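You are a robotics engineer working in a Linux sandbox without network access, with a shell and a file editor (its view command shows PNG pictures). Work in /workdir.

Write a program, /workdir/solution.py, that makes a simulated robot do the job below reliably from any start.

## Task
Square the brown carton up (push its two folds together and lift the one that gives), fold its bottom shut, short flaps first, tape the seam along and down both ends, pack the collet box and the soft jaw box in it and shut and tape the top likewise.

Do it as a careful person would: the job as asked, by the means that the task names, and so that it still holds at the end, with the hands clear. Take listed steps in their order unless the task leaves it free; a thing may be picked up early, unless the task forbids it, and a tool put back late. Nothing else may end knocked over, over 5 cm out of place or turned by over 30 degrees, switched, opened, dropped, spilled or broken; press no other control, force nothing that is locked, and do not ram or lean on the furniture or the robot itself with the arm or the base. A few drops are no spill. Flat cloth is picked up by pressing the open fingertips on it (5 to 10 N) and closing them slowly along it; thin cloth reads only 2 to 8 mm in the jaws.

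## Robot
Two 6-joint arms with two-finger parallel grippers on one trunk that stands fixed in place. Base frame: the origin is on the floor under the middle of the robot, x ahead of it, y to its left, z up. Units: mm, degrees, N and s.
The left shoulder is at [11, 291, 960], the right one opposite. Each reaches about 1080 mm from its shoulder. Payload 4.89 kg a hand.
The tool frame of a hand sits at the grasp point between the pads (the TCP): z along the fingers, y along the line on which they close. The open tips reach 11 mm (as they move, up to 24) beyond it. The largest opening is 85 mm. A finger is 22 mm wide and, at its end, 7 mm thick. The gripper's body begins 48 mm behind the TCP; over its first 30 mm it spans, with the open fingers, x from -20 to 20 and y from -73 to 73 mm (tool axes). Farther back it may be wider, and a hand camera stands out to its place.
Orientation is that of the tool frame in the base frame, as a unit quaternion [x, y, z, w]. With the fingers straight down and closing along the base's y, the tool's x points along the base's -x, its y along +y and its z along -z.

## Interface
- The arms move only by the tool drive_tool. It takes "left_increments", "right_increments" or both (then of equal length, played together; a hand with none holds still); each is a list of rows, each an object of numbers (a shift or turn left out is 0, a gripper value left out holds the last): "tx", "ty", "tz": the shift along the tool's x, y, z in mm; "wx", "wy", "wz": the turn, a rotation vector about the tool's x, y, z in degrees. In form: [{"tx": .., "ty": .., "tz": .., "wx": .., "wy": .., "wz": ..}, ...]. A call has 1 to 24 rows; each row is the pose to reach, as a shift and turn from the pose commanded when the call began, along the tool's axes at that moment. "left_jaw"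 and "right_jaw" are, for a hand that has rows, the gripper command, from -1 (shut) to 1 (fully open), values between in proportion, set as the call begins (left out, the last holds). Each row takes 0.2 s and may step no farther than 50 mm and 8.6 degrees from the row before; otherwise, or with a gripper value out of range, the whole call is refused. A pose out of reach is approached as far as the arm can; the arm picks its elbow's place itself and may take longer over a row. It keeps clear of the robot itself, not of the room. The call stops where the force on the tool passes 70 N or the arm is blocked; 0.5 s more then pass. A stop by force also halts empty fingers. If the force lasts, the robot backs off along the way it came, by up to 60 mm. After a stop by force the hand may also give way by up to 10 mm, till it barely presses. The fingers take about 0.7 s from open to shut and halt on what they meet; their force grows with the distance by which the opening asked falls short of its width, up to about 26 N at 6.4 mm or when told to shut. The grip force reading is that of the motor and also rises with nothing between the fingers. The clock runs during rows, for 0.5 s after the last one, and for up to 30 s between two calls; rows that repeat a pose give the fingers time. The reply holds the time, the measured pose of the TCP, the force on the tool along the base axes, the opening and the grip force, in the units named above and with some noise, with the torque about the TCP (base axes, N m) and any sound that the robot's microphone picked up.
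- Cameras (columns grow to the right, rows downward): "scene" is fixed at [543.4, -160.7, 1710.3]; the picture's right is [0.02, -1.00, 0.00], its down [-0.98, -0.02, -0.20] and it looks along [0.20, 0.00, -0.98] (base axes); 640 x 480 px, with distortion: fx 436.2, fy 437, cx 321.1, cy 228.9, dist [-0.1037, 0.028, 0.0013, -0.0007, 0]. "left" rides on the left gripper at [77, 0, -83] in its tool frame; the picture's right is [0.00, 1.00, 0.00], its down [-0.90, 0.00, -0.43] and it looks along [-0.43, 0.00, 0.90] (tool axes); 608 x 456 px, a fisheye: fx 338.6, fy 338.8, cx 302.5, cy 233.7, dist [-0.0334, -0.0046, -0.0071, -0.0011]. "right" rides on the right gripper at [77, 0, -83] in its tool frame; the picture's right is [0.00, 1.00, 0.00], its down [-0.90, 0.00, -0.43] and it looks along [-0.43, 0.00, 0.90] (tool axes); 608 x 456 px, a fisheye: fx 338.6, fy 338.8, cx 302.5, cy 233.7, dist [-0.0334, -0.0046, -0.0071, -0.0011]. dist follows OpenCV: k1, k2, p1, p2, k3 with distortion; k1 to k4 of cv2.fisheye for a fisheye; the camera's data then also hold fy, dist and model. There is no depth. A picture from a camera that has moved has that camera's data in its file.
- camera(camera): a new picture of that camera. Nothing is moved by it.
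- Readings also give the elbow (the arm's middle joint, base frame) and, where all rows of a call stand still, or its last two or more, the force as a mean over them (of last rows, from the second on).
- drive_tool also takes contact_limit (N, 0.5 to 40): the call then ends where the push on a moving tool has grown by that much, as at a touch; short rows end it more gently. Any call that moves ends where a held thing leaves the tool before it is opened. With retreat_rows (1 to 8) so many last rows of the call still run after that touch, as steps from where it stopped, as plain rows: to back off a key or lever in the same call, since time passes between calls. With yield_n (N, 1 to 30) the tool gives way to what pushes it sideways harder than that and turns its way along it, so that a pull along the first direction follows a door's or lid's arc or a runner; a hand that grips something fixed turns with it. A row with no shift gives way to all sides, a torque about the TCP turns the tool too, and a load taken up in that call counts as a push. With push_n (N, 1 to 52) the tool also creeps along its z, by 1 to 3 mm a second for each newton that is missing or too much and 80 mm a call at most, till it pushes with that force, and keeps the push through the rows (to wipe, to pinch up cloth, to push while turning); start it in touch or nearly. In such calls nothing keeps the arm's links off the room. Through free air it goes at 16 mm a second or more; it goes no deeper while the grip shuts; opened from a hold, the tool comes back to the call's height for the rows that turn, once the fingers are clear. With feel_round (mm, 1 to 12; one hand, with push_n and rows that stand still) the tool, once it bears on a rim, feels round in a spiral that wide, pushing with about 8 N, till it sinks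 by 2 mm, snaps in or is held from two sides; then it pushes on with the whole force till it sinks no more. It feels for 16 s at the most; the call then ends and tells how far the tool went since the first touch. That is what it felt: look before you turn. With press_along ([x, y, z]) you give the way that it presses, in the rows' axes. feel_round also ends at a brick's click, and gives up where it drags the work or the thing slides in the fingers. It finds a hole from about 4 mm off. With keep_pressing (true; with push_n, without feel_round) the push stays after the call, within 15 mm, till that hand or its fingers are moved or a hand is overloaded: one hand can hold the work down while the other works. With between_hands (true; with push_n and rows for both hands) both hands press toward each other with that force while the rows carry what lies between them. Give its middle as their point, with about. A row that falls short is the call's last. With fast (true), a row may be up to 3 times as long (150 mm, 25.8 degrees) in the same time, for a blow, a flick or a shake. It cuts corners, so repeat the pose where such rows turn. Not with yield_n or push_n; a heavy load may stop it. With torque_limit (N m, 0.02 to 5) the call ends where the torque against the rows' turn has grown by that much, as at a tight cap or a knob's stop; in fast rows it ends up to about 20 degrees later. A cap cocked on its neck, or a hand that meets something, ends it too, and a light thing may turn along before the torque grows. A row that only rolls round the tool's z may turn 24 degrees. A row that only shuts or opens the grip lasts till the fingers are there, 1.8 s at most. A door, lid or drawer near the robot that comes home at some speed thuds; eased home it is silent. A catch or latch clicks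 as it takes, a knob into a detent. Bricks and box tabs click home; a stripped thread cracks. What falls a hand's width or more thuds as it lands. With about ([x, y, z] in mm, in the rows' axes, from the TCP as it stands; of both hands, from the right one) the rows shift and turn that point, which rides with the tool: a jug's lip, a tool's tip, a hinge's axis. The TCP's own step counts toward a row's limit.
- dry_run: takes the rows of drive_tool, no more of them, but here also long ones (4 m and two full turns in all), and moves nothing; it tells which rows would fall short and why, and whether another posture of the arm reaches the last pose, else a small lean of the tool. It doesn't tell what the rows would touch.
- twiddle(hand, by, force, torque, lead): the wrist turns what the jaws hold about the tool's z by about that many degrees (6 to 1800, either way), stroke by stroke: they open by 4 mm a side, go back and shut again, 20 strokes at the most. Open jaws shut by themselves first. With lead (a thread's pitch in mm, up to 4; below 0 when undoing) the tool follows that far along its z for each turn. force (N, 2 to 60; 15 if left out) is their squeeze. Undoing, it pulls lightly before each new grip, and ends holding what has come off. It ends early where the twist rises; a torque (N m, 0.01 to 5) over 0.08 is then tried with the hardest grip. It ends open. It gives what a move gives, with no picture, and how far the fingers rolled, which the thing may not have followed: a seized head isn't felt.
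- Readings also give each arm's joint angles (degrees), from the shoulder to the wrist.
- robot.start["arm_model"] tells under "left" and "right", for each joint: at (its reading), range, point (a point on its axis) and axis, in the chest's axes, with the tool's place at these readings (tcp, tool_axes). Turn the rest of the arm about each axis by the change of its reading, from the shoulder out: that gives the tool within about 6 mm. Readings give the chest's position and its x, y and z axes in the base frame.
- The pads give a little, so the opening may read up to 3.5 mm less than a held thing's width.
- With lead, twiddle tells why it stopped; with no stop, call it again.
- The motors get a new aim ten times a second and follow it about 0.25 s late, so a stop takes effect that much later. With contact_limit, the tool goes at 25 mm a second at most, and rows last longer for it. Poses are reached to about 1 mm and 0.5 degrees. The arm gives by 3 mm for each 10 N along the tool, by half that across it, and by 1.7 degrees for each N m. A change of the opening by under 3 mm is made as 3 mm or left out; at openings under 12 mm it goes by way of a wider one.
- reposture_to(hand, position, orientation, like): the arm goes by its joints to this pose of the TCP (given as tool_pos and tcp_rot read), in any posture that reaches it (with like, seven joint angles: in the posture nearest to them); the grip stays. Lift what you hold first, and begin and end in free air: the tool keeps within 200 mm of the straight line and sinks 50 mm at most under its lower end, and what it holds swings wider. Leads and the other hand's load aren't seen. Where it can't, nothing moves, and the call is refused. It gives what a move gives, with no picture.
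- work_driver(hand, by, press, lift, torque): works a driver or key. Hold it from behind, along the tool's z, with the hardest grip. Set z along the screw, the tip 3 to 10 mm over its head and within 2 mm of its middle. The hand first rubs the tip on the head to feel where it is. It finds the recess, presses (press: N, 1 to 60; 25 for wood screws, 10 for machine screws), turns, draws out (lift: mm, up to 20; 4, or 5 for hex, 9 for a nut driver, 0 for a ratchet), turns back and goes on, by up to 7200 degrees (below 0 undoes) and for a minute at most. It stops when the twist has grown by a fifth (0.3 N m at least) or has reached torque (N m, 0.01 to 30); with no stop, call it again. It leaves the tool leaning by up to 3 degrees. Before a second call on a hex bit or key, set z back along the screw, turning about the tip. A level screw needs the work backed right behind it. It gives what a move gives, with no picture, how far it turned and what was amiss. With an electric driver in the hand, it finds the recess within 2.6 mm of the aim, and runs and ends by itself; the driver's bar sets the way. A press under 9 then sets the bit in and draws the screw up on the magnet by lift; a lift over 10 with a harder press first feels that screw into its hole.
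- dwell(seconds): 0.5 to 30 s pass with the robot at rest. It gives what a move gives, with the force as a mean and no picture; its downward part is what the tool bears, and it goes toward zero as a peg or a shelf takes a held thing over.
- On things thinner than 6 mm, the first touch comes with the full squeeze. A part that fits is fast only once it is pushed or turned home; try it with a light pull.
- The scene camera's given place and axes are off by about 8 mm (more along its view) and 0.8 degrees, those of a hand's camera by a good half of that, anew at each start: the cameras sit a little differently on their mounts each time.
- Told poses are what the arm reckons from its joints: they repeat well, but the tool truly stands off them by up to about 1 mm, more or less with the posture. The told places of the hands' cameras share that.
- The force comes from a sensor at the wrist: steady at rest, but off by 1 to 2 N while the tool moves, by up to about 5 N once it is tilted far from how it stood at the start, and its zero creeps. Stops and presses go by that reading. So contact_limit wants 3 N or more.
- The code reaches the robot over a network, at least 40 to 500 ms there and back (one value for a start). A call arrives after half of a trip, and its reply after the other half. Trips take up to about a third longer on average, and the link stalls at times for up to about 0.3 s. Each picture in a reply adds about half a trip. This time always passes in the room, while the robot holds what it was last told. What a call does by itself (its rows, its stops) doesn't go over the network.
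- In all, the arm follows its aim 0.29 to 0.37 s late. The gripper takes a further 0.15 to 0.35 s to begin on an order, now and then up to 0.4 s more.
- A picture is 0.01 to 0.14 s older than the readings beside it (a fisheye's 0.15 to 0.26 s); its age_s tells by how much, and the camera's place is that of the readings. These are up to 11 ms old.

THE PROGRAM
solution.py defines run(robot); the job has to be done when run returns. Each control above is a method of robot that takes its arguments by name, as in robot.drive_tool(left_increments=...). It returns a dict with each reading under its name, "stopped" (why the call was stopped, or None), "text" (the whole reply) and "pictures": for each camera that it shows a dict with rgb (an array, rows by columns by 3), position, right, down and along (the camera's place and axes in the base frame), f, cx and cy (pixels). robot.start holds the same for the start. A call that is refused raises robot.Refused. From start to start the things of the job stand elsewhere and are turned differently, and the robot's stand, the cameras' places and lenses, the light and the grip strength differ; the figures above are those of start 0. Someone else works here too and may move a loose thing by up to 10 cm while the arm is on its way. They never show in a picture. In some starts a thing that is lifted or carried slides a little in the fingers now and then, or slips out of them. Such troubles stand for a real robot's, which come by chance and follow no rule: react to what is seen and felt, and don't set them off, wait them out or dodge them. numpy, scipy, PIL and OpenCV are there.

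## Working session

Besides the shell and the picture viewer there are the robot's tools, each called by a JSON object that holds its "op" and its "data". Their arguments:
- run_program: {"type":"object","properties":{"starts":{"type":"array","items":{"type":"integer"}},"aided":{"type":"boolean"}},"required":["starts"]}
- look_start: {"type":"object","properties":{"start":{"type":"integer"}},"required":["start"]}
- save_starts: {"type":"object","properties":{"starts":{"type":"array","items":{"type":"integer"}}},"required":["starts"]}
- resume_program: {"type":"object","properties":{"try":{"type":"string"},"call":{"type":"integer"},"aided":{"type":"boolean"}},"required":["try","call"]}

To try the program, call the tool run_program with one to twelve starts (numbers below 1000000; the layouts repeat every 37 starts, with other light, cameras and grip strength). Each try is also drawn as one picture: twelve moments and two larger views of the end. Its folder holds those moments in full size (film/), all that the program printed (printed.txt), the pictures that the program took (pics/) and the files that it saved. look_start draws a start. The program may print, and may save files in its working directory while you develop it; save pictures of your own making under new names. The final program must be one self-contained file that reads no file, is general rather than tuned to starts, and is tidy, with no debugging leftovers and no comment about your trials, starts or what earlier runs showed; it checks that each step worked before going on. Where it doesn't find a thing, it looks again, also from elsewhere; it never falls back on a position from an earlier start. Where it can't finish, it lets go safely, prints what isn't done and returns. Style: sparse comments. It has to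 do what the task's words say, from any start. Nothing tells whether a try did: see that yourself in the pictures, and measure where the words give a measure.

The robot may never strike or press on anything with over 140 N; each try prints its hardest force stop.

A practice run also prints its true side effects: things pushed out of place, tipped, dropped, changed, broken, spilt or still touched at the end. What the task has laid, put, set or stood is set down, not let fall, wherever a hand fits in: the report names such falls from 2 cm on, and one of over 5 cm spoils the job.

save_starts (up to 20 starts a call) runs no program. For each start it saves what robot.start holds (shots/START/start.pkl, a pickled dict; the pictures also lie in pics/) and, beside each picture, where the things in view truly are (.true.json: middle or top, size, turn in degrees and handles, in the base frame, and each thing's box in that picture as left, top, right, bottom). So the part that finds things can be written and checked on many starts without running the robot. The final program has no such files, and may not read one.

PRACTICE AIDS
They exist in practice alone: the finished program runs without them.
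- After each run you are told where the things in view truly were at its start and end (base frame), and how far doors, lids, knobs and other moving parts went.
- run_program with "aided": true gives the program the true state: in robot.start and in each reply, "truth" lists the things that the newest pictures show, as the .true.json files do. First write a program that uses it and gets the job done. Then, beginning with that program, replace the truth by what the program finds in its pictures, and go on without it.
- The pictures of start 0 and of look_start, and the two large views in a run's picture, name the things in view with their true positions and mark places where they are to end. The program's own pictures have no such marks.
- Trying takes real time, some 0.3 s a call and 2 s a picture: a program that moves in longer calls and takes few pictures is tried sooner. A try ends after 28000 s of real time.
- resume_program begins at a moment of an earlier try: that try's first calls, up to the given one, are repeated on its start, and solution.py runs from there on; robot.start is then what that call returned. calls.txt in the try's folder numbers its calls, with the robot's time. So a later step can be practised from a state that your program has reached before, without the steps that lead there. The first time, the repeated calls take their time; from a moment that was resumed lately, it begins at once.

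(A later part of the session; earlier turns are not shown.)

View /workdir/runs/027_start21/film.png

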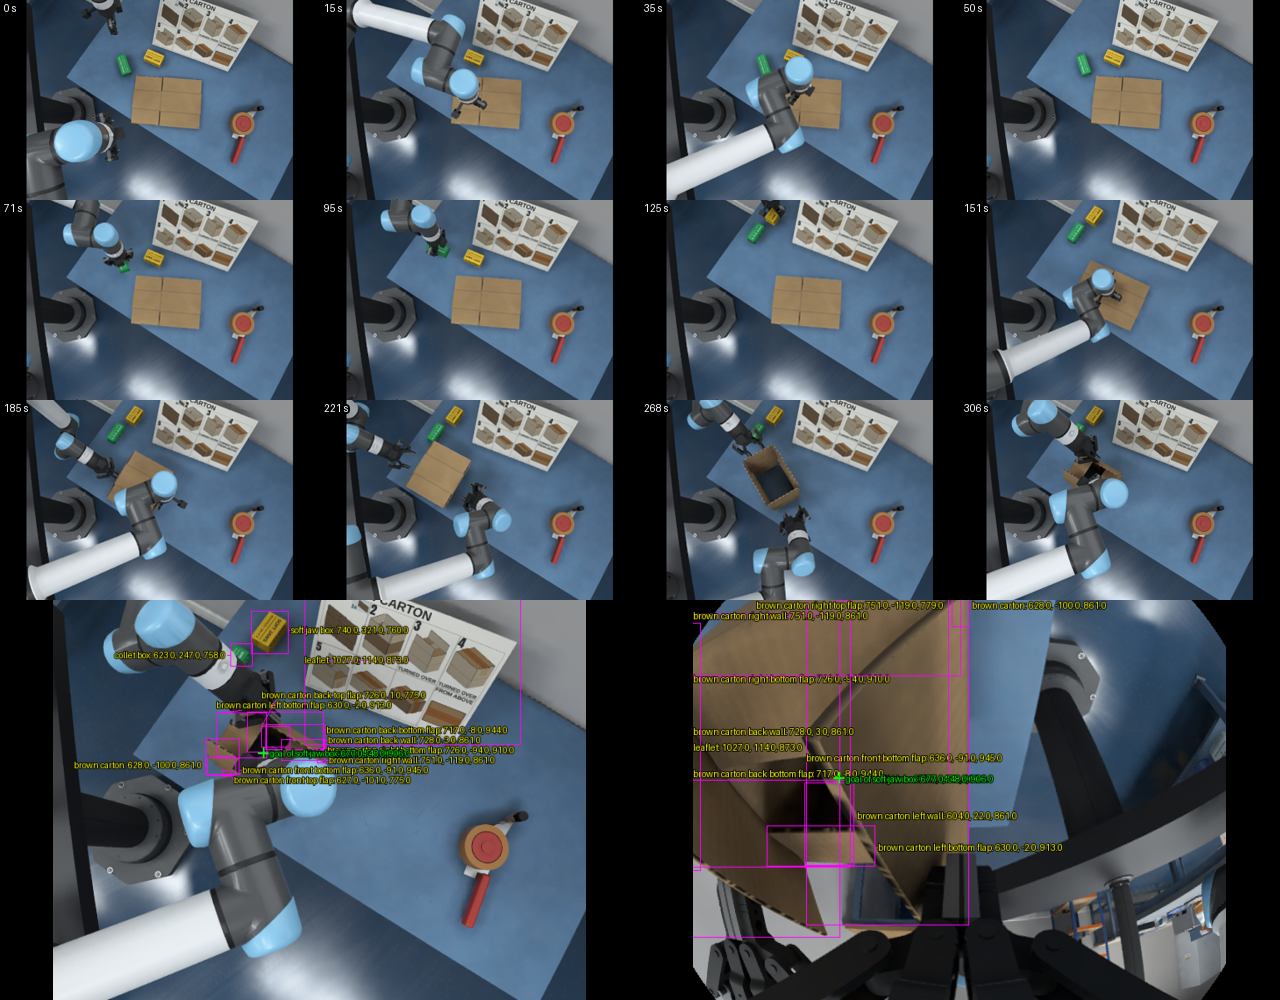

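```bash
cd /workdir; ls dev runs | head -100; wc -l dev/*.py
```

```text
dev:
base.py
body.py
cam.py
dbg.py
e1.py
e10.py
e11.py
e12.py
e13.py
e14.py
e15.py
e16.py
e17.py
e18.py
e19.py
e2.py
e20.py
e21.py
e3.py
e4.py
e5.py
e6.py
e7.py
e8.py
e9.py
ex.py
find.py
job.py
kin.py
lib0.py
mk.sh
plan.py
poses.py
sheet.py
t.py
tail.py
tools.py
vision.py

runs:
002_start1
004_start20
005_start4
006_start4
007_start4
008_start4
009_start20
010_start20
011_start20
012_start20
013_start17
014_start17
015_start17
016_start17
017_start17
018_start17
019_start17
020_start17
021_start17
022_start17
023_start17
024_start17
025_start17
026_start13
026_start27
026_start5
026_start7
027_start21
  238 dev/base.py
   15 dev/body.py
   26 dev/cam.py
   22 dev/dbg.py
   20 dev/e1.py
   12 dev/e10.py
   21 dev/e11.py
   23 dev/e12.py
   20 dev/e13.py
   16 dev/e14.py
   21 dev/e15.py
   31 dev/e16.py
   26 dev/e17.py
   22 dev/e18.py
   12 dev/e19.py
   22 dev/e2.py
   10 dev/e20.py
   26 dev/e21.py
   11 dev/e3.py
   26 dev/e4.py
   21 dev/e5.py
   22 dev/e6.py
   18 dev/e7.py
   24 dev/e8.py
   21 dev/e9.py
   44 dev/ex.py
   95 dev/find.py
  351 dev/job.py
   28 dev/kin.py
   69 dev/lib0.py
    1 dev/plan.py
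   57 dev/poses.py
   14 dev/sheet.py
   18 dev/t.py
   30 dev/tail.py
   20 dev/tools.py
  233 dev/vision.py
 1686 total
```

```bash
cd /workdir/dev; cat base.py vision.py
```

```text
import numpy as np
import cv2
from scipy.spatial.transform import Rotation

UP = np.array([0., 0., 1.])
HANDS = ('left', 'right')
TIP = 23.5          # shut fingertips beyond the TCP


class Trouble(Exception):
    pass


# ---------------------------------------------------------------- geometry

def unit(v):
    v = np.asarray(v, float)
    return v / np.linalg.norm(v)


def cosd(a):
    return np.cos(np.radians(a))


def sind(a):
    return np.sin(np.radians(a))


def heading(yaw):
    return np.array([cosd(yaw), sind(yaw), 0.])


def wrap(angle, period=360):
    return (angle + period / 2) % period - period / 2


def turn(axis, angle):
    return Rotation.from_rotvec(unit(axis) * np.radians(angle)).as_matrix()


def axes(z, x):
    z = unit(z)
    x = unit(x - z * (x @ z))
    return np.column_stack([x, np.cross(z, x), z])


def leaning(side, lean):
    """Tool axes with the wrist leaning toward `side` and the camera on that side."""
    return axes(-UP * cosd(lean) - side * sind(lean), side * cosd(lean) - UP * sind(lean))


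def placed(point, R, offset):
    """The pose that puts the tool point `offset` at `point`."""
    return np.asarray(point, float) - R @ np.asarray(offset, float), R


def shifted(pose, by):
    return pose[0] + by, pose[1]


def compose(A, B):
    return A[0] + A[1] @ B[0], A[1] @ B[1]


def inverse(A):
    return -A[1].T @ A[0], A[1].T


def backed(pose, by):
    return pose[0] - pose[1][:, 2] * by, pose[1]


def angle_between(A, B):
    return np.degrees(Rotation.from_matrix(A.T @ B).magnitude())


# ---------------------------------------------------------------- kinematics

MIRROR = np.diag([1., -1., 1.])
SHOULDER = np.array([60., -420., 960.])
UPPER, FORE, SIDE, WRIST, HAND = 425., 392., 134., 100., 242.
LIMITS = np.array([[-170, 170], [-95, 112], [2, 164], [-66, 273], [0, 170], [-175, 175]], float)


def solve(hand, pose):
    """Joint angles, the stretch from shoulder to wrist, and the points of the arm."""
    p, R = pose
    if hand == 'left':
        p, R = MIRROR @ p, MIRROR @ R @ MIRROR
    z = R[:, 2]
    w = p - HAND * z - SHOULDER
    q1 = np.arctan2(w[1], w[0]) - np.arcsin(min(1., SIDE / np.hypot(w[0], w[1])))
    out = np.array([np.cos(q1), np.sin(q1), 0.])
    side = np.cross(UP, out)
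    link = unit(np.cross(z, side) + 1e-9)
    w1 = w - WRIST * link
    stretch = np.hypot(w1 @ out, w1[2])
    q3 = np.arccos(np.clip((stretch ** 2 - UPPER ** 2 - FORE ** 2) / (2 * UPPER * FORE), -1, 1))
    q2 = np.arctan2(w1 @ out, w1[2]) - np.arctan2(FORE * np.sin(q3), UPPER + FORE * np.cos(q3))
    q4 = q2 + q3 + np.pi / 2 - np.arctan2(link @ out, link[2])
    q5 = np.arccos(np.clip(z @ side, -1, 1))
    q6 = np.arctan2(R[:, 0] @ np.cross(link, z), -R[:, 0] @ link)
    q = np.degrees([q1, q2, q3, q4, q5, q6])
    q[3] = wrap(q[3] - 103.5) + 103.5
    elbow = UPPER * (out * np.sin(q2) + UP * np.cos(q2))
    points = SHOULDER + np.array([138 * side, elbow + 138 * side, elbow + 7 * side, w1 - 127 * side,
                                  w1, w, w + WRIST * z, w + HAND * z])
    return q, stretch, points @ MIRROR if hand == 'left' else points


def tool_axes(hand, q):
    out = heading(q[0])
    side = np.cross(UP, out)
    pitch = q[1] + q[2] + 90 - q[3]
    link = out * sind(pitch) + UP * cosd(pitch)
    z = cosd(q[4]) * side + sind(q[4]) * np.cross(side, link)
    R = axes(z, -cosd(q[5]) * link + sind(q[5]) * np.cross(link, z))
    return MIRROR @ R @ MIRROR if hand == 'left' else R


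def slack(hand, pose):
    """Positive where the arm reaches the pose; about degrees or mm to spare."""
    q, stretch, _ = solve(hand, pose)
    return min((q - LIMITS[:, 0]).min(), (LIMITS[:, 1] - q).min(), q[4] - 8, UPPER + FORE - 2 - stretch)


def swing(hand, start, goal):
    """A straight path whose turn follows the joints, so that none passes its end."""
    qa, qb = solve(hand, start)[0], solve(hand, goal)[0]
    n = int(max(np.abs(qb - qa)[3:].max() / 12, angle_between(start[1], goal[1]) / 12)) + 1
    return [(start[0] + (goal[0] - start[0]) * s, tool_axes(hand, qa + (qb - qa) * s))
            for s in np.arange(1, n) / n] + [goal]


# ---------------------------------------------------------------- the arms

class Arms:
    def __init__(self, robot):
        self.robot = robot
        self.read = dict(robot.start)
        self.aim = {h: self.pose(h) for h in HANDS}
        self.zero = {h: np.zeros(3) for h in HANDS}

    def pose(self, hand):
        return (np.array(self.read[hand + '_tool_pos'], float),
                Rotation.from_quat(self.read[hand + '_tcp_rot']).as_matrix())

    def point(self, hand, offset):
        p, R = self.pose(hand)
        return p + R @ np.asarray(offset, float)

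    def force(self, hand):
        return np.array(self.read[hand + '_force'], float) - self.zero[hand]

    def width(self, hand):
        return float(self.read[hand + '_width'])

    def wait(self, seconds=.5):
        self.read.update(self.robot.dwell(seconds=seconds))

    def tare(self, *hands):
        self.wait()
        for h in hands:
            self.zero[h] = np.array(self.read[h + '_force'], float)

    def picture(self, camera):
        self.read.update(self.robot.camera(camera=camera))
        return self.read['pictures'][camera]

    def rows(self, paths, step, twist):
        at = dict(self.aim)
        rows = {h: [] for h in paths}
        for i in range(max(len(p) for p in paths.values())):
            to = {h: p[min(i, len(p) - 1)] for h, p in paths.items()}
            n = max(max(np.linalg.norm(to[h][0] - at[h][0]) / step, angle_between(at[h][1], to[h][1]) / twist)
                    for h in paths)
            n = int(n - 1e-6) + 1
            for h in paths:
                spin = Rotation.from_matrix(at[h][1].T @ to[h][1]).as_rotvec()
                rows[h] += [(at[h][0] + (to[h][0] - at[h][0]) * s, at[h][1] @ Rotation.from_rotvec(spin * s).as_matrix())
                            for s in np.arange(1, n + 1) / n]
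                at[h] = to[h]
        return rows

    def move(self, left=None, right=None, step=30., twist=7., jaws=None, **options):
        """Drives through poses; jaws are openings in mm. False if a touch or a loss ended it."""
        paths = {h: p if isinstance(p, list) else [p] for h, p in zip(HANDS, (left, right)) if p is not None}
        rows = self.rows(paths, step, twist)
        for first in range(0, len(next(iter(rows.values()))), 24):
            call = dict(options)
            for h in rows:
                p0, R0 = self.aim[h]
                call[h + '_increments'] = [
                    dict(zip(('tx', 'ty', 'tz', 'wx', 'wy', 'wz'), map(float, [
                        *(R0.T @ (p - p0)), *Rotation.from_matrix(R0.T @ R).as_rotvec(degrees=True)])))
                    for p, R in rows[h][first:first + 24]]
                if jaws and h in jaws:
                    call[h + '_jaw'] = float(np.clip(jaws[h] / 42.5 - 1, -1, 1))
            reply = self.robot.drive_tool(**call)
            self.read.update(reply)
            DEBUG(self, reply)
            self.aim.update({h: rows[h][first:first + 24][-1] for h in rows})
            if reply['stopped']:
                self.settle(*HANDS)
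                if 'as much as was asked' in reply['stopped'] or 'left the tool' in reply['stopped']:
                    return False
                raise Trouble('a move was stopped')
            for h in rows:
                if any(key.startswith(h + ' hand') for key in reply):
                    miss = np.linalg.norm(self.pose(h)[0] - self.aim[h][0]) + angle_between(self.pose(h)[1], self.aim[h][1])
                    self.settle(h)
                    if miss > 10:
                        raise Trouble(f'the {h} arm fell short')
        return True

    def settle(self, *hands):
        self.aim.update({h: self.pose(h) for h in hands})

    def reach(self, left=None, right=None, **options):
        """A move that is seen through when something leaves a hand on the way."""
        if not self.move(left, right, **options):
            self.move(*[p[-1] if isinstance(p, list) else p for p in (left, right)], **options)

    def grip(self, rows=3, **jaws):
        self.reach(jaws=jaws, **{h: [self.aim[h]] * rows for h in jaws})

    def travel(self, height, jaws=None, step=45., **goals):
        """Up to `height`, across and down to the goals."""
        paths = {}
        self.settle(*goals)
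        for h, goal in goals.items():
            start = self.aim[h]
            a = shifted(start, UP * max(0., height - start[0][2]))
            b = shifted(goal, UP * max(0., height - goal[0][2]))
            paths[h] = a, swing(h, a, b), goal
        n = max(len(p[1]) for p in paths.values())
        paths = {h: [a] + [mid[(i * len(mid)) // n] for i in range(n)] + [goal] for h, (a, mid, goal) in paths.items()}
        return self.move(jaws=jaws, step=step, twist=8., **paths)


# ---------------------------------------------------------------- pictures

TABLE = 740.
TABLE_COLOUR = np.array([104., 142., 177.])
COLOURS = {     # hue from, hue to, saturation from, saturation to
    'table': (185, 240, .17, 1), 'brown': (12, 47, .17, 1), 'card': (12, 47, .17, .56), 'tape': (15, 42, .58, 1),
    'yellow': (42, 100, .5, 1), 'green': (115, 180, .35, 1), 'red': (-25, 12, .35, 1),
    'warm': (-25, 47, .25, 1)}


class View:
    """A picture, balanced on the table's colour, and its camera."""

    def __init__(self, name, picture, mounts):
        self.name, self.data, self.mounts = name, picture, mounts
        self.size = picture['rgb'].shape[1::-1]
        self.rgb = picture['rgb'].astype(np.float32) / 255
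        patch = self.sample(self.rgb, level_grid(np.array([650., 0., TABLE]), np.eye(3), 450, 450, 10))
        hue, saturation, value = cv2.split(cv2.cvtColor(patch, cv2.COLOR_RGB2HSV))
        blue = (hue > 180) & (hue < 240) & (saturation > .17)
        if blue.sum() > 40:
            blue &= value > .75 * np.percentile(value[blue], 85)
            self.rgb *= (TABLE_COLOUR / 255 / np.median(patch[blue], axis=0)).astype(np.float32)
        self.hsv = cv2.cvtColor(cv2.GaussianBlur(self.rgb, (0, 0), .6), cv2.COLOR_RGB2HSV)

    def frame(self):
        told = np.column_stack([self.data[k] for k in ('right', 'down', 'along')])
        mount = self.mounts[self.name]
        return self.data['position'] + told @ mount[:3], told @ Rotation.from_rotvec(mount[3:], degrees=True).as_matrix()

    def project(self, points):
        eye, R = self.frame()
        x, y, z = np.moveaxis((points - eye) @ R, -1, 0)
        c, k = self.data, self.data['dist']
        if c['model'] == 'fisheye':
            r = np.hypot(x, y) + 1e-9
            t = np.arctan2(r, z)
            t2 = np.minimum(t, 1.2) ** 2
            s = t * (1 + t2 * (k[0] + t2 * (k[1] + t2 * (k[2] + t2 * k[3])))) / r
            x, y = x * s, y * s
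        else:
            x, y = x / np.maximum(z, 1.), y / np.maximum(z, 1.)
            r2 = np.minimum(x * x + y * y, 1.8)
            s = 1 + r2 * (k[0] + r2 * (k[1] + r2 * k[4]))
            x, y = (x * s + 2 * k[2] * x * y + k[3] * (r2 + 2 * x * x),
                    y * s + k[2] * (r2 + 2 * y * y) + 2 * k[3] * x * y)
        return np.stack([c['f'] * x + c['cx'], c['fy'] * y + c['cy']], -1)

    def shows(self, points):
        q = self.project(points)
        return ((q > 2) & (q < np.array(self.size) - 3)).all(-1)

    def mask(self, colour):
        first, last, least, most = COLOURS[colour]
        hue, saturation, value = cv2.split(self.hsv)
        return (((hue - first) % 360 <= last - first) & (saturation >= least) & (saturation <= most)
                & (value > (.3 if colour == 'table' else .16))).astype(np.float32)

    def sample(self, image, points):
        return pixels(image, self.project(points))


def pixels(image, q):
    q = q.astype(np.float32)
    flat = q.reshape(1, -1, 2) if q.ndim == 2 else q
    return cv2.remap(image, flat, None, cv2.INTER_LINEAR).reshape(q.shape[:-1] + image.shape[2:])


def level_grid(centre, R, half_x, half_y, step):
    x, y = np.meshgrid(np.arange(-half_x, half_x + 1e-6, step), np.arange(-half_y, half_y + 1e-6, step))
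    return centre + x[..., None] * R[:, 0] + y[..., None] * R[:, 1]


# ---------------------------------------------------------------- fitting shapes made of blocks

def blocks(parts):
    return tuple(np.array(column, float) for column in zip(*parts))


def hits(shape, eye, points):
    centres, Rs, halves = shape
    origin = np.einsum('mi,mij->mj', eye - centres, Rs)
    way = np.einsum('ni,mij->nmj', points - eye, Rs) + 1e-9
    a, b = (-halves - origin) / way, (halves - origin) / way
    return (np.minimum(a, b).max(-1) < np.maximum(a, b).min(-1)).any(-1)


def on_blocks(shape, index, local):
    centres, Rs, halves = shape
    return centres[index] + np.einsum('nij,nj->ni', Rs[index], local * halves[index])


def outline(view, shape, spacing):
    """Points of the blocks' edges on the outline in this view, and the way out of the shape at each."""
    index, local, along = [], [], []
    for i, half in enumerate(shape[2]):
        for k in range(3):
            n = int(2 * half[k] / spacing)
            for s in (np.arange(n) + .5) * 2 / max(n, 1) - 1:
                for corner in ((1, 1), (1, -1), (-1, 1), (-1, -1)):
                    index.append(i)
                    local.append(np.insert(np.array(corner, float), k, s))
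                    along.append(shape[1][i][:, k])
    index, local = np.array(index), np.array(local)
    eye = view.frame()[0]
    points = on_blocks(shape, index, local)
    out = np.cross(along, points - eye)
    out /= np.linalg.norm(out, axis=1, keepdims=True) + 1e-9
    covered = [hits(shape, eye, points + out * d) for d in (-5, -.3, .3, 5)]
    out[covered[2]] *= -1
    keep = (covered[0] == covered[1]) & (covered[2] == covered[3]) & (covered[1] != covered[2]) & view.shows(points)
    return index[keep], local[keep], np.array(along)[keep], out[keep]


def edges_near(view, field, points, along, out, reach):
    """Where the field falls through zero across each edge: pixels, normals, and which were found."""
    q = view.project(points)
    tangent, outward = view.project(points + along) - q, view.project(points + out) - q
    normal = tangent[:, ::-1] * [1, -1] / (np.linalg.norm(tangent, axis=1, keepdims=True) + 1e-9)
    scale = (normal * outward).sum(1)
    normal *= np.sign(scale)[:, None]
    span = max(2., reach * np.median(np.abs(scale)))
    t = np.arange(-span - 4, span + 4.01, .5)
    profile = pixels(field, q[:, None] + t[:, None] * normal[:, None])
    i = np.arange(8, len(t) - 8)
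    falls = ((profile[:, i] > 0) & (profile[:, i + 1] <= 0)
             & (sum(profile[:, i - d] for d in (3, 5, 7)) > 1.5) & (sum(profile[:, i + d] for d in (4, 6, 8)) < -1.5))
    best = i[np.where(falls, np.abs(t[i]), 1e3).argmin(1)]
    before, after = profile[np.arange(len(q)), best], profile[np.arange(len(q)), best + 1]
    shift = t[best] + .5 * before / np.maximum(before - after, 1e-6)
    wrong = (profile[:, len(t) // 2 - 7] < -.5) | (profile[:, len(t) // 2 + 7] > .5)
    return q + shift[:, None] * normal, normal, falls.any(1), wrong


def contrast(view, colour, ground):
    thing = view.mask(colour)
    return cv2.GaussianBlur(thing - (view.mask(ground) if ground else 1 - thing), (0, 0), .8)


def fit(views, model, guess, spread, colour, ground='table', cameras=(), spacing=10.):
    """Fits model(parameters) to its outline on the table, and with it the mounts of the named cameras.
    Returns the parameters, the count of outline points that agree, and the share that contradict."""
    fields = [contrast(view, colour, ground) for view in views]
    mounts, guess, n = views[0].mounts, np.array(guess, float), len(guess)
    prior = np.concatenate([guess] + [np.zeros(6)] * len(cameras))
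    sigma = np.concatenate([spread] + [np.array([4, 4, 5, .5, .5, .5]) * (2 if c == 'scene' else 1) for c in cameras])
    x = np.concatenate([guess] + [mounts[c] for c in cameras])
    found = []

    def misses(y):
        mounts.update({c: y[n + 6 * i:n + 6 * i + 6] for i, c in enumerate(cameras)})
        shape = model(y[:n])
        return np.concatenate([((view.project(on_blocks(shape, index, local)) - q) * normal).sum(1)
                               for view, index, local, q, normal in found])

    for reach, soft in ((24, 8.), (14, 4.), (8, 2.), (4, 1.), (3, .8)):
        shape, found, against = model(x[:n]), [], 0
        for view, field in zip(views, fields):
            index, local, along, out = outline(view, shape, spacing)
            if len(index):
                q, normal, ok, wrong = edges_near(view, field, on_blocks(shape, index, local), along, out, reach)
                found.append((view, index[ok], local[ok], q[ok], normal[ok]))
                against += wrong.sum()
        if sum(len(f[1]) for f in found) < 8:
            return guess, 0, 1.
        for _ in range(3):
            r = misses(x)
            J = np.column_stack([(misses(x + d) - r) / .02 for d in np.eye(len(x)) * .02])
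            w = .3 / (1 + (r / soft) ** 2)
            x = x - np.linalg.solve(J.T @ (J * w[:, None]) + np.diag(sigma ** -2.), J.T @ (w * r) + (x - prior) / sigma ** 2)
    agree = int((np.abs(misses(x)) < 1.5).sum())
    return x[:n], agree, against / (agree + against + 1e-9)


# ---------------------------------------------------------------- the things

LONG, WIDE, HIGH, BOARD, FLAP = 100., 70., 50.5, 3.5, 70.      # half inside sizes, board, flap length
BOXES = {'collet box': ('green', np.array([105., 48., 36.])), 'soft jaw box': ('yellow', np.array([90., 55., 40.]))}


def level(yaw):
    return turn(UP, yaw)


def carton_blocks(centre, R, corner=90., upper=(0, 0, 0, 0), lower=(0, 0, 0, 0)):
    """R holds the long way, the way across and the tube's axis. Flaps: near, right, far, left."""
    a, b, c = R.T
    slant = a * cosd(corner) + b * sind(corner)
    parts = []
    for i, (along, half, middle) in enumerate(((a, LONG, -slant * WIDE), (slant, WIDE, a * LONG),
                                               (-a, LONG, slant * WIDE), (-slant, WIDE, -a * LONG))):
        out, height = np.cross(along, c), HIGH - 4 * (i % 2)
        middle = centre + middle + out * BOARD / 2
        parts.append((middle, np.column_stack([along, c, out]), (half, height, BOARD / 2)))
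        for end, fold in ((c, upper[i]), (-c, lower[i])):
            way = end * cosd(fold) - out * sind(fold)
            parts.append((middle + end * height + way * FLAP / 2, np.column_stack([along, way, np.cross(along, way)]),
                          (half - 3, FLAP / 2, BOARD / 2)))
    return blocks(parts)


def lying_carton(x, y, yaw, corner, **flaps):
    """x, y: the middle of the long wall that lies on the table."""
    a = heading(yaw)
    centre = np.array([x, y, TABLE + BOARD]) + WIDE * (a * cosd(corner) + UP * sind(corner))
    return carton_blocks(centre, np.column_stack([a, UP, np.cross(a, UP)]), corner, **flaps)


def box_blocks(x, y, yaw, size):
    return blocks([((x, y, TABLE + size[2] / 2), level(yaw), size / 2)])


# The gun's frame: x from the handle to the nose, z along the roller, down as it lies.
HUB, ROLLER = np.array([38., -11., -24.]), np.array([141., 53., 0.])
HUB_RADIUS, ROLL_RADIUS, GUN_MIDDLE = 37., 53., 29.


def disc(pose, centre, radius, half_thickness):
    p, R = pose
    return [(p + R @ centre, R @ level(k), (radius, radius * np.tan(np.radians(7.5)), half_thickness))
            for k in range(0, 180, 15)]


def lying_gun(x, y, yaw):
    ahead = heading(yaw)
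    return np.array([x, y, TABLE + GUN_MIDDLE]), np.column_stack([ahead, np.cross(ahead, UP), -UP])


def gun_blocks(pose):
    p, R = pose
    return blocks(disc(pose, HUB * [1, 1, 0], ROLL_RADIUS, 24.) + [(p + R @ [-88, 18, 0], R, (62, 10, 15))])
```

```bash
cd /workdir/dev; cat find.py poses.py dbg.py tail.py plan.py mk.sh body.py sheet.py tools.py
```

```text
# ---------------------------------------------------------------- finding things

CELL = 4.


def overhead(height):
    return level_grid(np.array([760., -40., TABLE + height]), np.eye(3), 680, 760, CELL)


def patches(mask, grid, close, shrink):
    """Outlines in base x, y of the patches of an overhead mask, the largest first."""
    mask = mask.astype(np.uint8)
    for kind, size in ((cv2.MORPH_CLOSE, close), (cv2.MORPH_OPEN, shrink)):
        mask = cv2.morphologyEx(mask, kind, cv2.getStructuringElement(cv2.MORPH_ELLIPSE, (size, size)))
    outlines = [np.float32(c[:, 0] * CELL + grid[0, 0, :2])
                for c in cv2.findContours(mask, cv2.RETR_EXTERNAL, cv2.CHAIN_APPROX_NONE)[0]]
    return sorted(outlines, key=cv2.contourArea, reverse=True)


def rectangles(view, colour, height, least_area):
    """x, y, yaw of the long side, length and width of each patch of a colour."""
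    grid = overhead(height)
    for patch in patches(view.sample(view.mask(colour), grid) > .5, grid, 3, 3)[:4]:
        if cv2.contourArea(patch) > least_area:
            (x, y), (length, width), yaw = cv2.minAreaRect(patch)
            yield (x, y, yaw, length, width) if length > width else (x, y, yaw + 90, width, length)


def flat_carton(p):
    return lying_carton(*p, 2.)


def slot_darkness(view, x, y, yaw):
    """How plainly the slots between the upper flaps show where this pose has them."""
    grid = level_grid(np.array([x, y, TABLE + 12]) + heading(yaw) * 40, level(yaw), 14, 110, 2)
    grid = grid[np.abs(np.arange(-110, 111, 2)) > 60]
    value = view.sample(view.hsv[..., 2], grid)
    return np.mean(np.median(value, axis=1) - value[:, 3:-3].min(1))


def find_flat(view):
    for x, y, yaw, _, _ in rectangles(view, 'card', 10, 35000):
        start = np.array([x, y]) - heading(yaw)[:2] * WIDE
        (x, y, yaw), agree, against = fit([view], flat_carton, [*start, yaw], [50, 50, 20], 'brown')
        flipped = (*(np.array([x, y]) + heading(yaw)[:2] * 2 * WIDE), yaw + 180)
        guess = max((x, y, yaw), flipped, key=lambda p: slot_darkness(view, *p))
        pose, agree, against = fit([view], flat_carton, guess, [50, 50, 20], 'brown')
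        if agree > 30 and against < .45:
            return np.array([*pose[:2], wrap(pose[2])])


def find_box(view, name):
    """x, y, yaw and the size as it lies."""
    colour, size = BOXES[name]
    for x, y, yaw, _, _ in rectangles(view, colour, 25, 1500):
        fits = [(fit([view], lambda p: box_blocks(*p, s), [x, y, yaw], [50, 50, 20], colour, spacing=5.), s)
                for s in (size, size[[0, 2, 1]])]
        (pose, agree, against), lying = max(fits, key=lambda f: f[0][1] * (1 - f[0][2]) * (1.15 if f[1] is size else 1))
        if agree > 28 and against < .2:
            return pose, lying


def find_gun(view):
    red = list(rectangles(view, 'red', 45, 1800))
    for hub, handle in ((a, b) for a in red for b in red if a[3] < 1.5 * a[4] and b[3] > 1.5 * b[4]):
        way = np.subtract(hub[:2], handle[:2])
        if 90 < np.linalg.norm(way) < 170:
            yaw = np.degrees(np.arctan2(way[1], way[0])) - 13
            guess = np.array(hub[:2]) - (lying_gun(0, 0, yaw)[1] @ HUB)[:2]
            pose, agree, against = fit([view], lambda p: gun_blocks(lying_gun(*p)), [*guess, yaw], [50, 50, 20], 'warm')
            if agree > 18 and against < .3:
                return pose


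def find_table(view):
    """The outlines of the table top and of the leaflet that stands on it."""
    grid = overhead(0)
    _, saturation, value = cv2.split(view.sample(view.hsv, grid))
    blue = (view.sample(view.mask('table'), grid) > .5) & (np.abs(saturation - .43) < .11) & (np.abs(value - .67) < .15)
    top = patches(blue | (view.sample(view.mask('brown'), grid) > .5), grid, 3, 9)
    if top and cv2.contourArea(top[0]) > 1.5e5:
        table = cv2.convexHull(np.vstack(patches(blue & filled(top[0], grid), grid, 1, 9)))
        white = patches((saturation < .2) & (value > .6) & filled(table, grid), grid, 5, 3)
        return table, cv2.convexHull(white[0]) if white else None


def filled(outline_xy, grid):
    return cv2.fillPoly(np.zeros(grid.shape[:2], np.uint8), [np.int32((outline_xy - grid[0, 0, :2]) / CELL)], 1) > 0


def inside(outline_xy, point):
    """How far a point lies inside an outline; negative outside."""
    return cv2.pointPolygonTest(outline_xy, (float(point[0]), float(point[1])), True)


# ---------------------------------------------------------------- poses of the hands

WORK_YAW, TURN_YAW = -45., -72.         # how the carton lies for folding and taping, and for turning
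BEST_SPOT = np.array([690., -40.])      # where both arms have most room
SIDES = {'left': -1, 'right': 1}
ON_FLAPS, ON_BOTTOM, ON_SIDE = HIGH + FLAP, HIGH + 2.5, WIDE + BOARD      # heights of the carton's middle
CLEAR = TABLE + 240


def upright(point, yaw):
    return np.asarray(point, float), leaning(heading(yaw), 0)


HOME = {'left': upright([430, 480, 1050], 180), 'right': upright([430, -520, 1050], 180)}


def above(hand, spot, yaw, height):
    """A reachable pose from which the hand's camera, standing toward `yaw`, looks at the spot."""
    spot = np.array([spot[0], spot[1], 0.])
    toward = unit(SHOULDER * [1, SIDES[hand], 0] - spot)
    for back in range(0, 500, 20):
        pose = upright(spot + toward * back + heading(yaw) * 45 + UP * (TABLE + height), yaw)
        if slack(hand, pose) > 8:
            return pose


def pinch(centre, yaw, swung, gap):
    """Both hands with their fingertips on the end walls, swung about the long axis from overhead."""
    a = heading(yaw)
    e = UP * cosd(swung) + heading(yaw + 90) * sind(swung)
    return {h: placed(centre + s * a * (LONG + gap), axes(-s * a * cosd(50) - e * sind(50), s * a * sind(50) - e * cosd(50)),
                      [-11, 0, 19]) for h, s in SIDES.items()}


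def on_flap(hinge, out, fold, R, radius=52., gap=0., face=1):
    """Shut fingertips on the outer (face 1) or inner (-1) face of a flap folded inward by `fold`."""
    along, normal = UP * cosd(fold) - out * sind(fold), (out * cosd(fold) + UP * sind(fold)) * face
    corner = 11 * abs(R[:, 0] @ normal) + 7 * abs(R[:, 1] @ normal)
    return placed(hinge + along * radius + normal * (BOARD / 2 + corner + gap), R, [0, 0, TIP])


def paths(steps):
    return {h: [step[h] for step in steps] for h in steps[0]}


def handle_grip(along, lean):
    """The hand's pose in the gun's frame."""
    ahead, _, down = np.eye(3)
    return np.array([along, 18., 1.]), axes(down * cosd(lean) + ahead * sind(lean), ahead)


def gun_upright(roller, way, angle):
    """The gun with its roller at a point, travelling along `way`, the handle raised from it by `angle`."""
    ahead, axle = -(way * cosd(angle) + UP * sind(angle)), np.cross(way, UP)
    return placed(roller, np.column_stack([ahead, np.cross(axle, ahead), axle]), ROLLER)

# ---- dev only
np.set_printoptions(precision=1,suppress=True,linewidth=200)
NCALL=[0]
def DEBUG(arms,reply):
    if reply['stopped'] and 'as much as was asked' not in reply['stopped']: print('  STOP t',reply['clock'],reply['stopped'][:90])
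    for k in reply:
        if (' hand' in k and not k.startswith('stopped')) or ('heard' in k and reply[k]!='rip'): print('  MSG t',reply['clock'],k[:60],str(reply[k])[:170])
def truth(b): return {t['name'].replace('brown carton ','').replace('brown ',''):t for t in b.read.get('truth',[])}
def angles(b):
    T=truth(b); c=T.get('carton',{})
    return ' '.join(f"{''.join(w[0] for w in k.split())}={t['now']:.0f}" for k,t in sorted(T.items()) if 'now' in t and abs(t['now'])>1.5 and k not in ('back wall','right wall'))+f" c={c.get('centre')} y={c.get('yaw')} t={c.get('tilt')}".replace('.0','')
def angles0(b):
    T=truth(b); c=T.get('carton',{})
    return ' '.join(f"{''.join(w[0] for w in k.split())}={t['now']:.0f}" for k,t in sorted(T.items()) if 'now' in t)+f" c={c.get('centre')} y={c.get('yaw')} t={c.get('tilt')}".replace('.0','')
def say(b,tag,a=None):
    a=heading(-45) if a is None else a
    M=np.array([a,np.cross(UP,a),UP])
    print(tag,'t',b.read['clock'],'FL',M@b.force('left'),'FR',M@b.force('right'),angles(b))
def keep(b,tag,pic):
    import pickle
    pickle.dump({'pic':pic,'truth':b.read.get('truth'),'poses':{h:b.pose(h) for h in HANDS},'w':{h:b.width(h) for h in HANDS}},open(f'k{NCALL[0]:03d}_{tag}.pkl','wb')); NCALL[0]+=1

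def LOG(job,tag,*a):
    T=truth(job.arms); extra=''
    if tag in('carton',):
        w=[T.get(k,{}).get('centre') for k in ('left wall','right wall')]; c=T.get('carton',{})
        extra=f"| true {(np.array(w[0])+w[1])[:2]/2 if None not in w else ''} {angles(job.arms)}"
    print(tag,f"t{job.arms.read['clock']:.0f}",*[np.round(x,2) if isinstance(x,float) else x for x in a],extra)
def SAY(job,tag):
    b=job.arms; M=level(job.yaw).T
    print(' ',tag,f"t{b.read['clock']:.0f}",'L',M@b.force('left'),'R',M@b.force('right'),angles(b))
class Counted:
    def __init__(s,r,n): s.r=r; s.n=n; s.start=r.start; s.Refused=r.Refused
    def __getattr__(s,k):
        f=getattr(s.r,k)
        def g(**kw):
            s.n+=1; return f(**kw)
        return g
def run(robot):
    import pickle,traceback
    robot=Counted(robot,0); job=Job(robot); first=0
    if RESUME:
        st=pickle.load(open(RESUME,'rb')); first=st.pop('step'); robot.n=st.pop('calls'); job.arms.aim=st.pop('aim'); job.__dict__.update(st)
    for i,step in list(enumerate(PLAN))[first:LAST]:
        st={k:v for k,v in job.__dict__.items() if k!='arms'}; st.update(step=i,calls=robot.n,aim=job.arms.aim)
        pickle.dump(st,open(f's{i}.pkl','wb')); print('==',i,step,'call',robot.n)
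        try: getattr(job,step)()
        except Trouble as e: print('TROUBLE',e); break
    else:
        st={k:v for k,v in job.__dict__.items() if k!='arms'}; st.update(step=i+1,calls=robot.n,aim=job.arms.aim)
        pickle.dump(st,open(f's{i+1}.pkl','wb')); print('== end call',robot.n)
PLAN=['survey','make_room','square','stand_up','fold_bottom','tape','turn_over','pack','fold_top','tape','finish']
#!/bin/bash
# usage: mk.sh LAST [run-prefix step]
cd /workdir/dev
R=None; if [ -n "$2" ]; then R="'$(ls -d /workdir/runs/$2*)/s$3.pkl'"; python3 -c "import pickle;print('call',pickle.load(open($R,'rb'))['calls'])"; fi
(cat base.py vision.py find.py poses.py job.py dbg.py tail.py; cat plan.py; echo "RESUME=$R; LAST=$1") > ../solution.py; python3 -c "import ast;ast.parse(open('/workdir/solution.py').read())"
def balls(hand, pose):
    """Spheres (x, y, z, radius) that cover the arm from the elbow on."""
    P = solve(hand, pose)[2]
    p, R = pose
    ahead = lambda a, b, by: b + unit(b - a) * by
    links = [(P[2], P[3], 45, 8), (P[0], P[1], 58, 7), (ahead(P[2], P[1], 15), P[2], 60, 4), (ahead(P[4], P[3], 20), P[3], 45, 2), (P[3], P[4], 42, 3),
             (ahead(P[5], P[4], 20), P[5], 45, 4), (ahead(P[6], P[5], 20), p - R[:, 2] * 115, 45, 5)]
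    out = [np.column_stack([np.linspace(a, b, n), np.full(n, r)]) for a, b, r, n in links]
    hand_balls = np.array([[77, 0, -88, 22], [-50, 0, -100, 25], [0, 40, -55, 24], [0, -40, -55, 24], [0, 0, -20, 22]])
    return np.vstack(out + [np.column_stack([p + hand_balls[:, :3] @ R.T, hand_balls[:, 3]])])
def gap(A, B):
    D = np.linalg.norm(A[:, None, :3] - B[None, :, :3], axis=2) - A[:, None, 3] - B[None, :, 3]
    return D.min(), np.unravel_index(D.argmin(), D.shape)
GUN_BALLS = np.array([[-140, 18, 0, 20], [-110, 18, 0, 20], [-80, 18, 0, 20], [-45, 18, 0, 20]] + [[35 + 30 * cosd(k), -10 + 30 * sind(k), 0, 36] for k in range(0, 360, 60)] + [[100, 30, 0, 32]], float)
def gun_balls(Gw): return np.column_stack([Gw[0] + GUN_BALLS[:, :3] @ Gw[1].T, GUN_BALLS[:, 3]])
import cv2,numpy as np,glob,sys,os
run=sorted(glob.glob('/workdir/runs/*'))[-1] if sys.argv[1]=='.' else glob.glob(f'/workdir/runs/{sys.argv[1]}*')[0]
pat=sys.argv[2] if len(sys.argv)>2 else '*'
cols=int(sys.argv[3]) if len(sys.argv)>3 else 3
sl=eval('np.s_['+sys.argv[4]+']') if len(sys.argv)>4 else slice(None)
fs=sorted(glob.glob(f'{run}/pics/*{pat}*.png'),key=lambda f:int(os.path.basename(f).split('_')[0]))[sl]
w=min(1920//cols,960); h=w*3//4
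a=[]
for f in fs:
    im=cv2.resize(cv2.imread(f),(w,h),interpolation=cv2.INTER_AREA if w<608 else cv2.INTER_CUBIC)
    cv2.putText(im,os.path.basename(f)[:-4],(5,18),0,.6,(0,255,255),2); a.append(im)
while len(a)%cols: a.append(a[0]*0)
cv2.imwrite('/workdir/tmp/a.png',np.vstack([np.hstack(a[i:i+cols]) for i in range(0,len(a),cols)]))
print(run,len(fs))
import pickle,glob,os,sys
import json
for f in ('base.py','cam.py','dbg.py'): exec(open('/workdir/dev/'+f).read())
np.set_printoptions(precision=1,suppress=True,linewidth=200)
def load(path):
    c=json.load(open(path.replace('.png','.json'))); c['rgb']=cv2.imread(path)[:,:,::-1].copy(); return c
def grid(im,w,h,res,step=20):
    im=im.copy(); ov=im.copy()
    for a in range(-int(w/2//step)*step,int(w/2)+1,step):
        x=int(round((a+w/2)/res)); cv2.line(ov,(x,0),(x,im.shape[0]),(255,255,0) if a else (255,0,0),1); cv2.putText(im,str(a),(x+1,10),0,.35,(255,255,255))
    for a in range(-int(h/2//step)*step,int(h/2)+1,step):
        y=int(round((a+h/2)/res)); cv2.line(ov,(0,y),(im.shape[1],y),(255,255,0) if a else (255,0,0),1); cv2.putText(im,str(a),(0,y-1),0,.35,(255,255,255))
    return cv2.addWeighted(im,.75,ov,.25,0)
def save(im,n='a'): cv2.imwrite(f'/workdir/tmp/{n}.png',im[:,:,::-1])
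def tri(cs,uvs):
    A=np.zeros((3,3)); b=np.zeros(3); ds=[]
    for c,uv in zip(cs,uvs):
        d=rays(c,uv)[0]; M=np.eye(3)-np.outer(d,d); A+=M; b+=M@np.asarray(c['position'])
    P=np.linalg.solve(A,b)
    return P,[np.round(project(c,P)-uv,1) for c,uv in zip(cs,uvs)]
```

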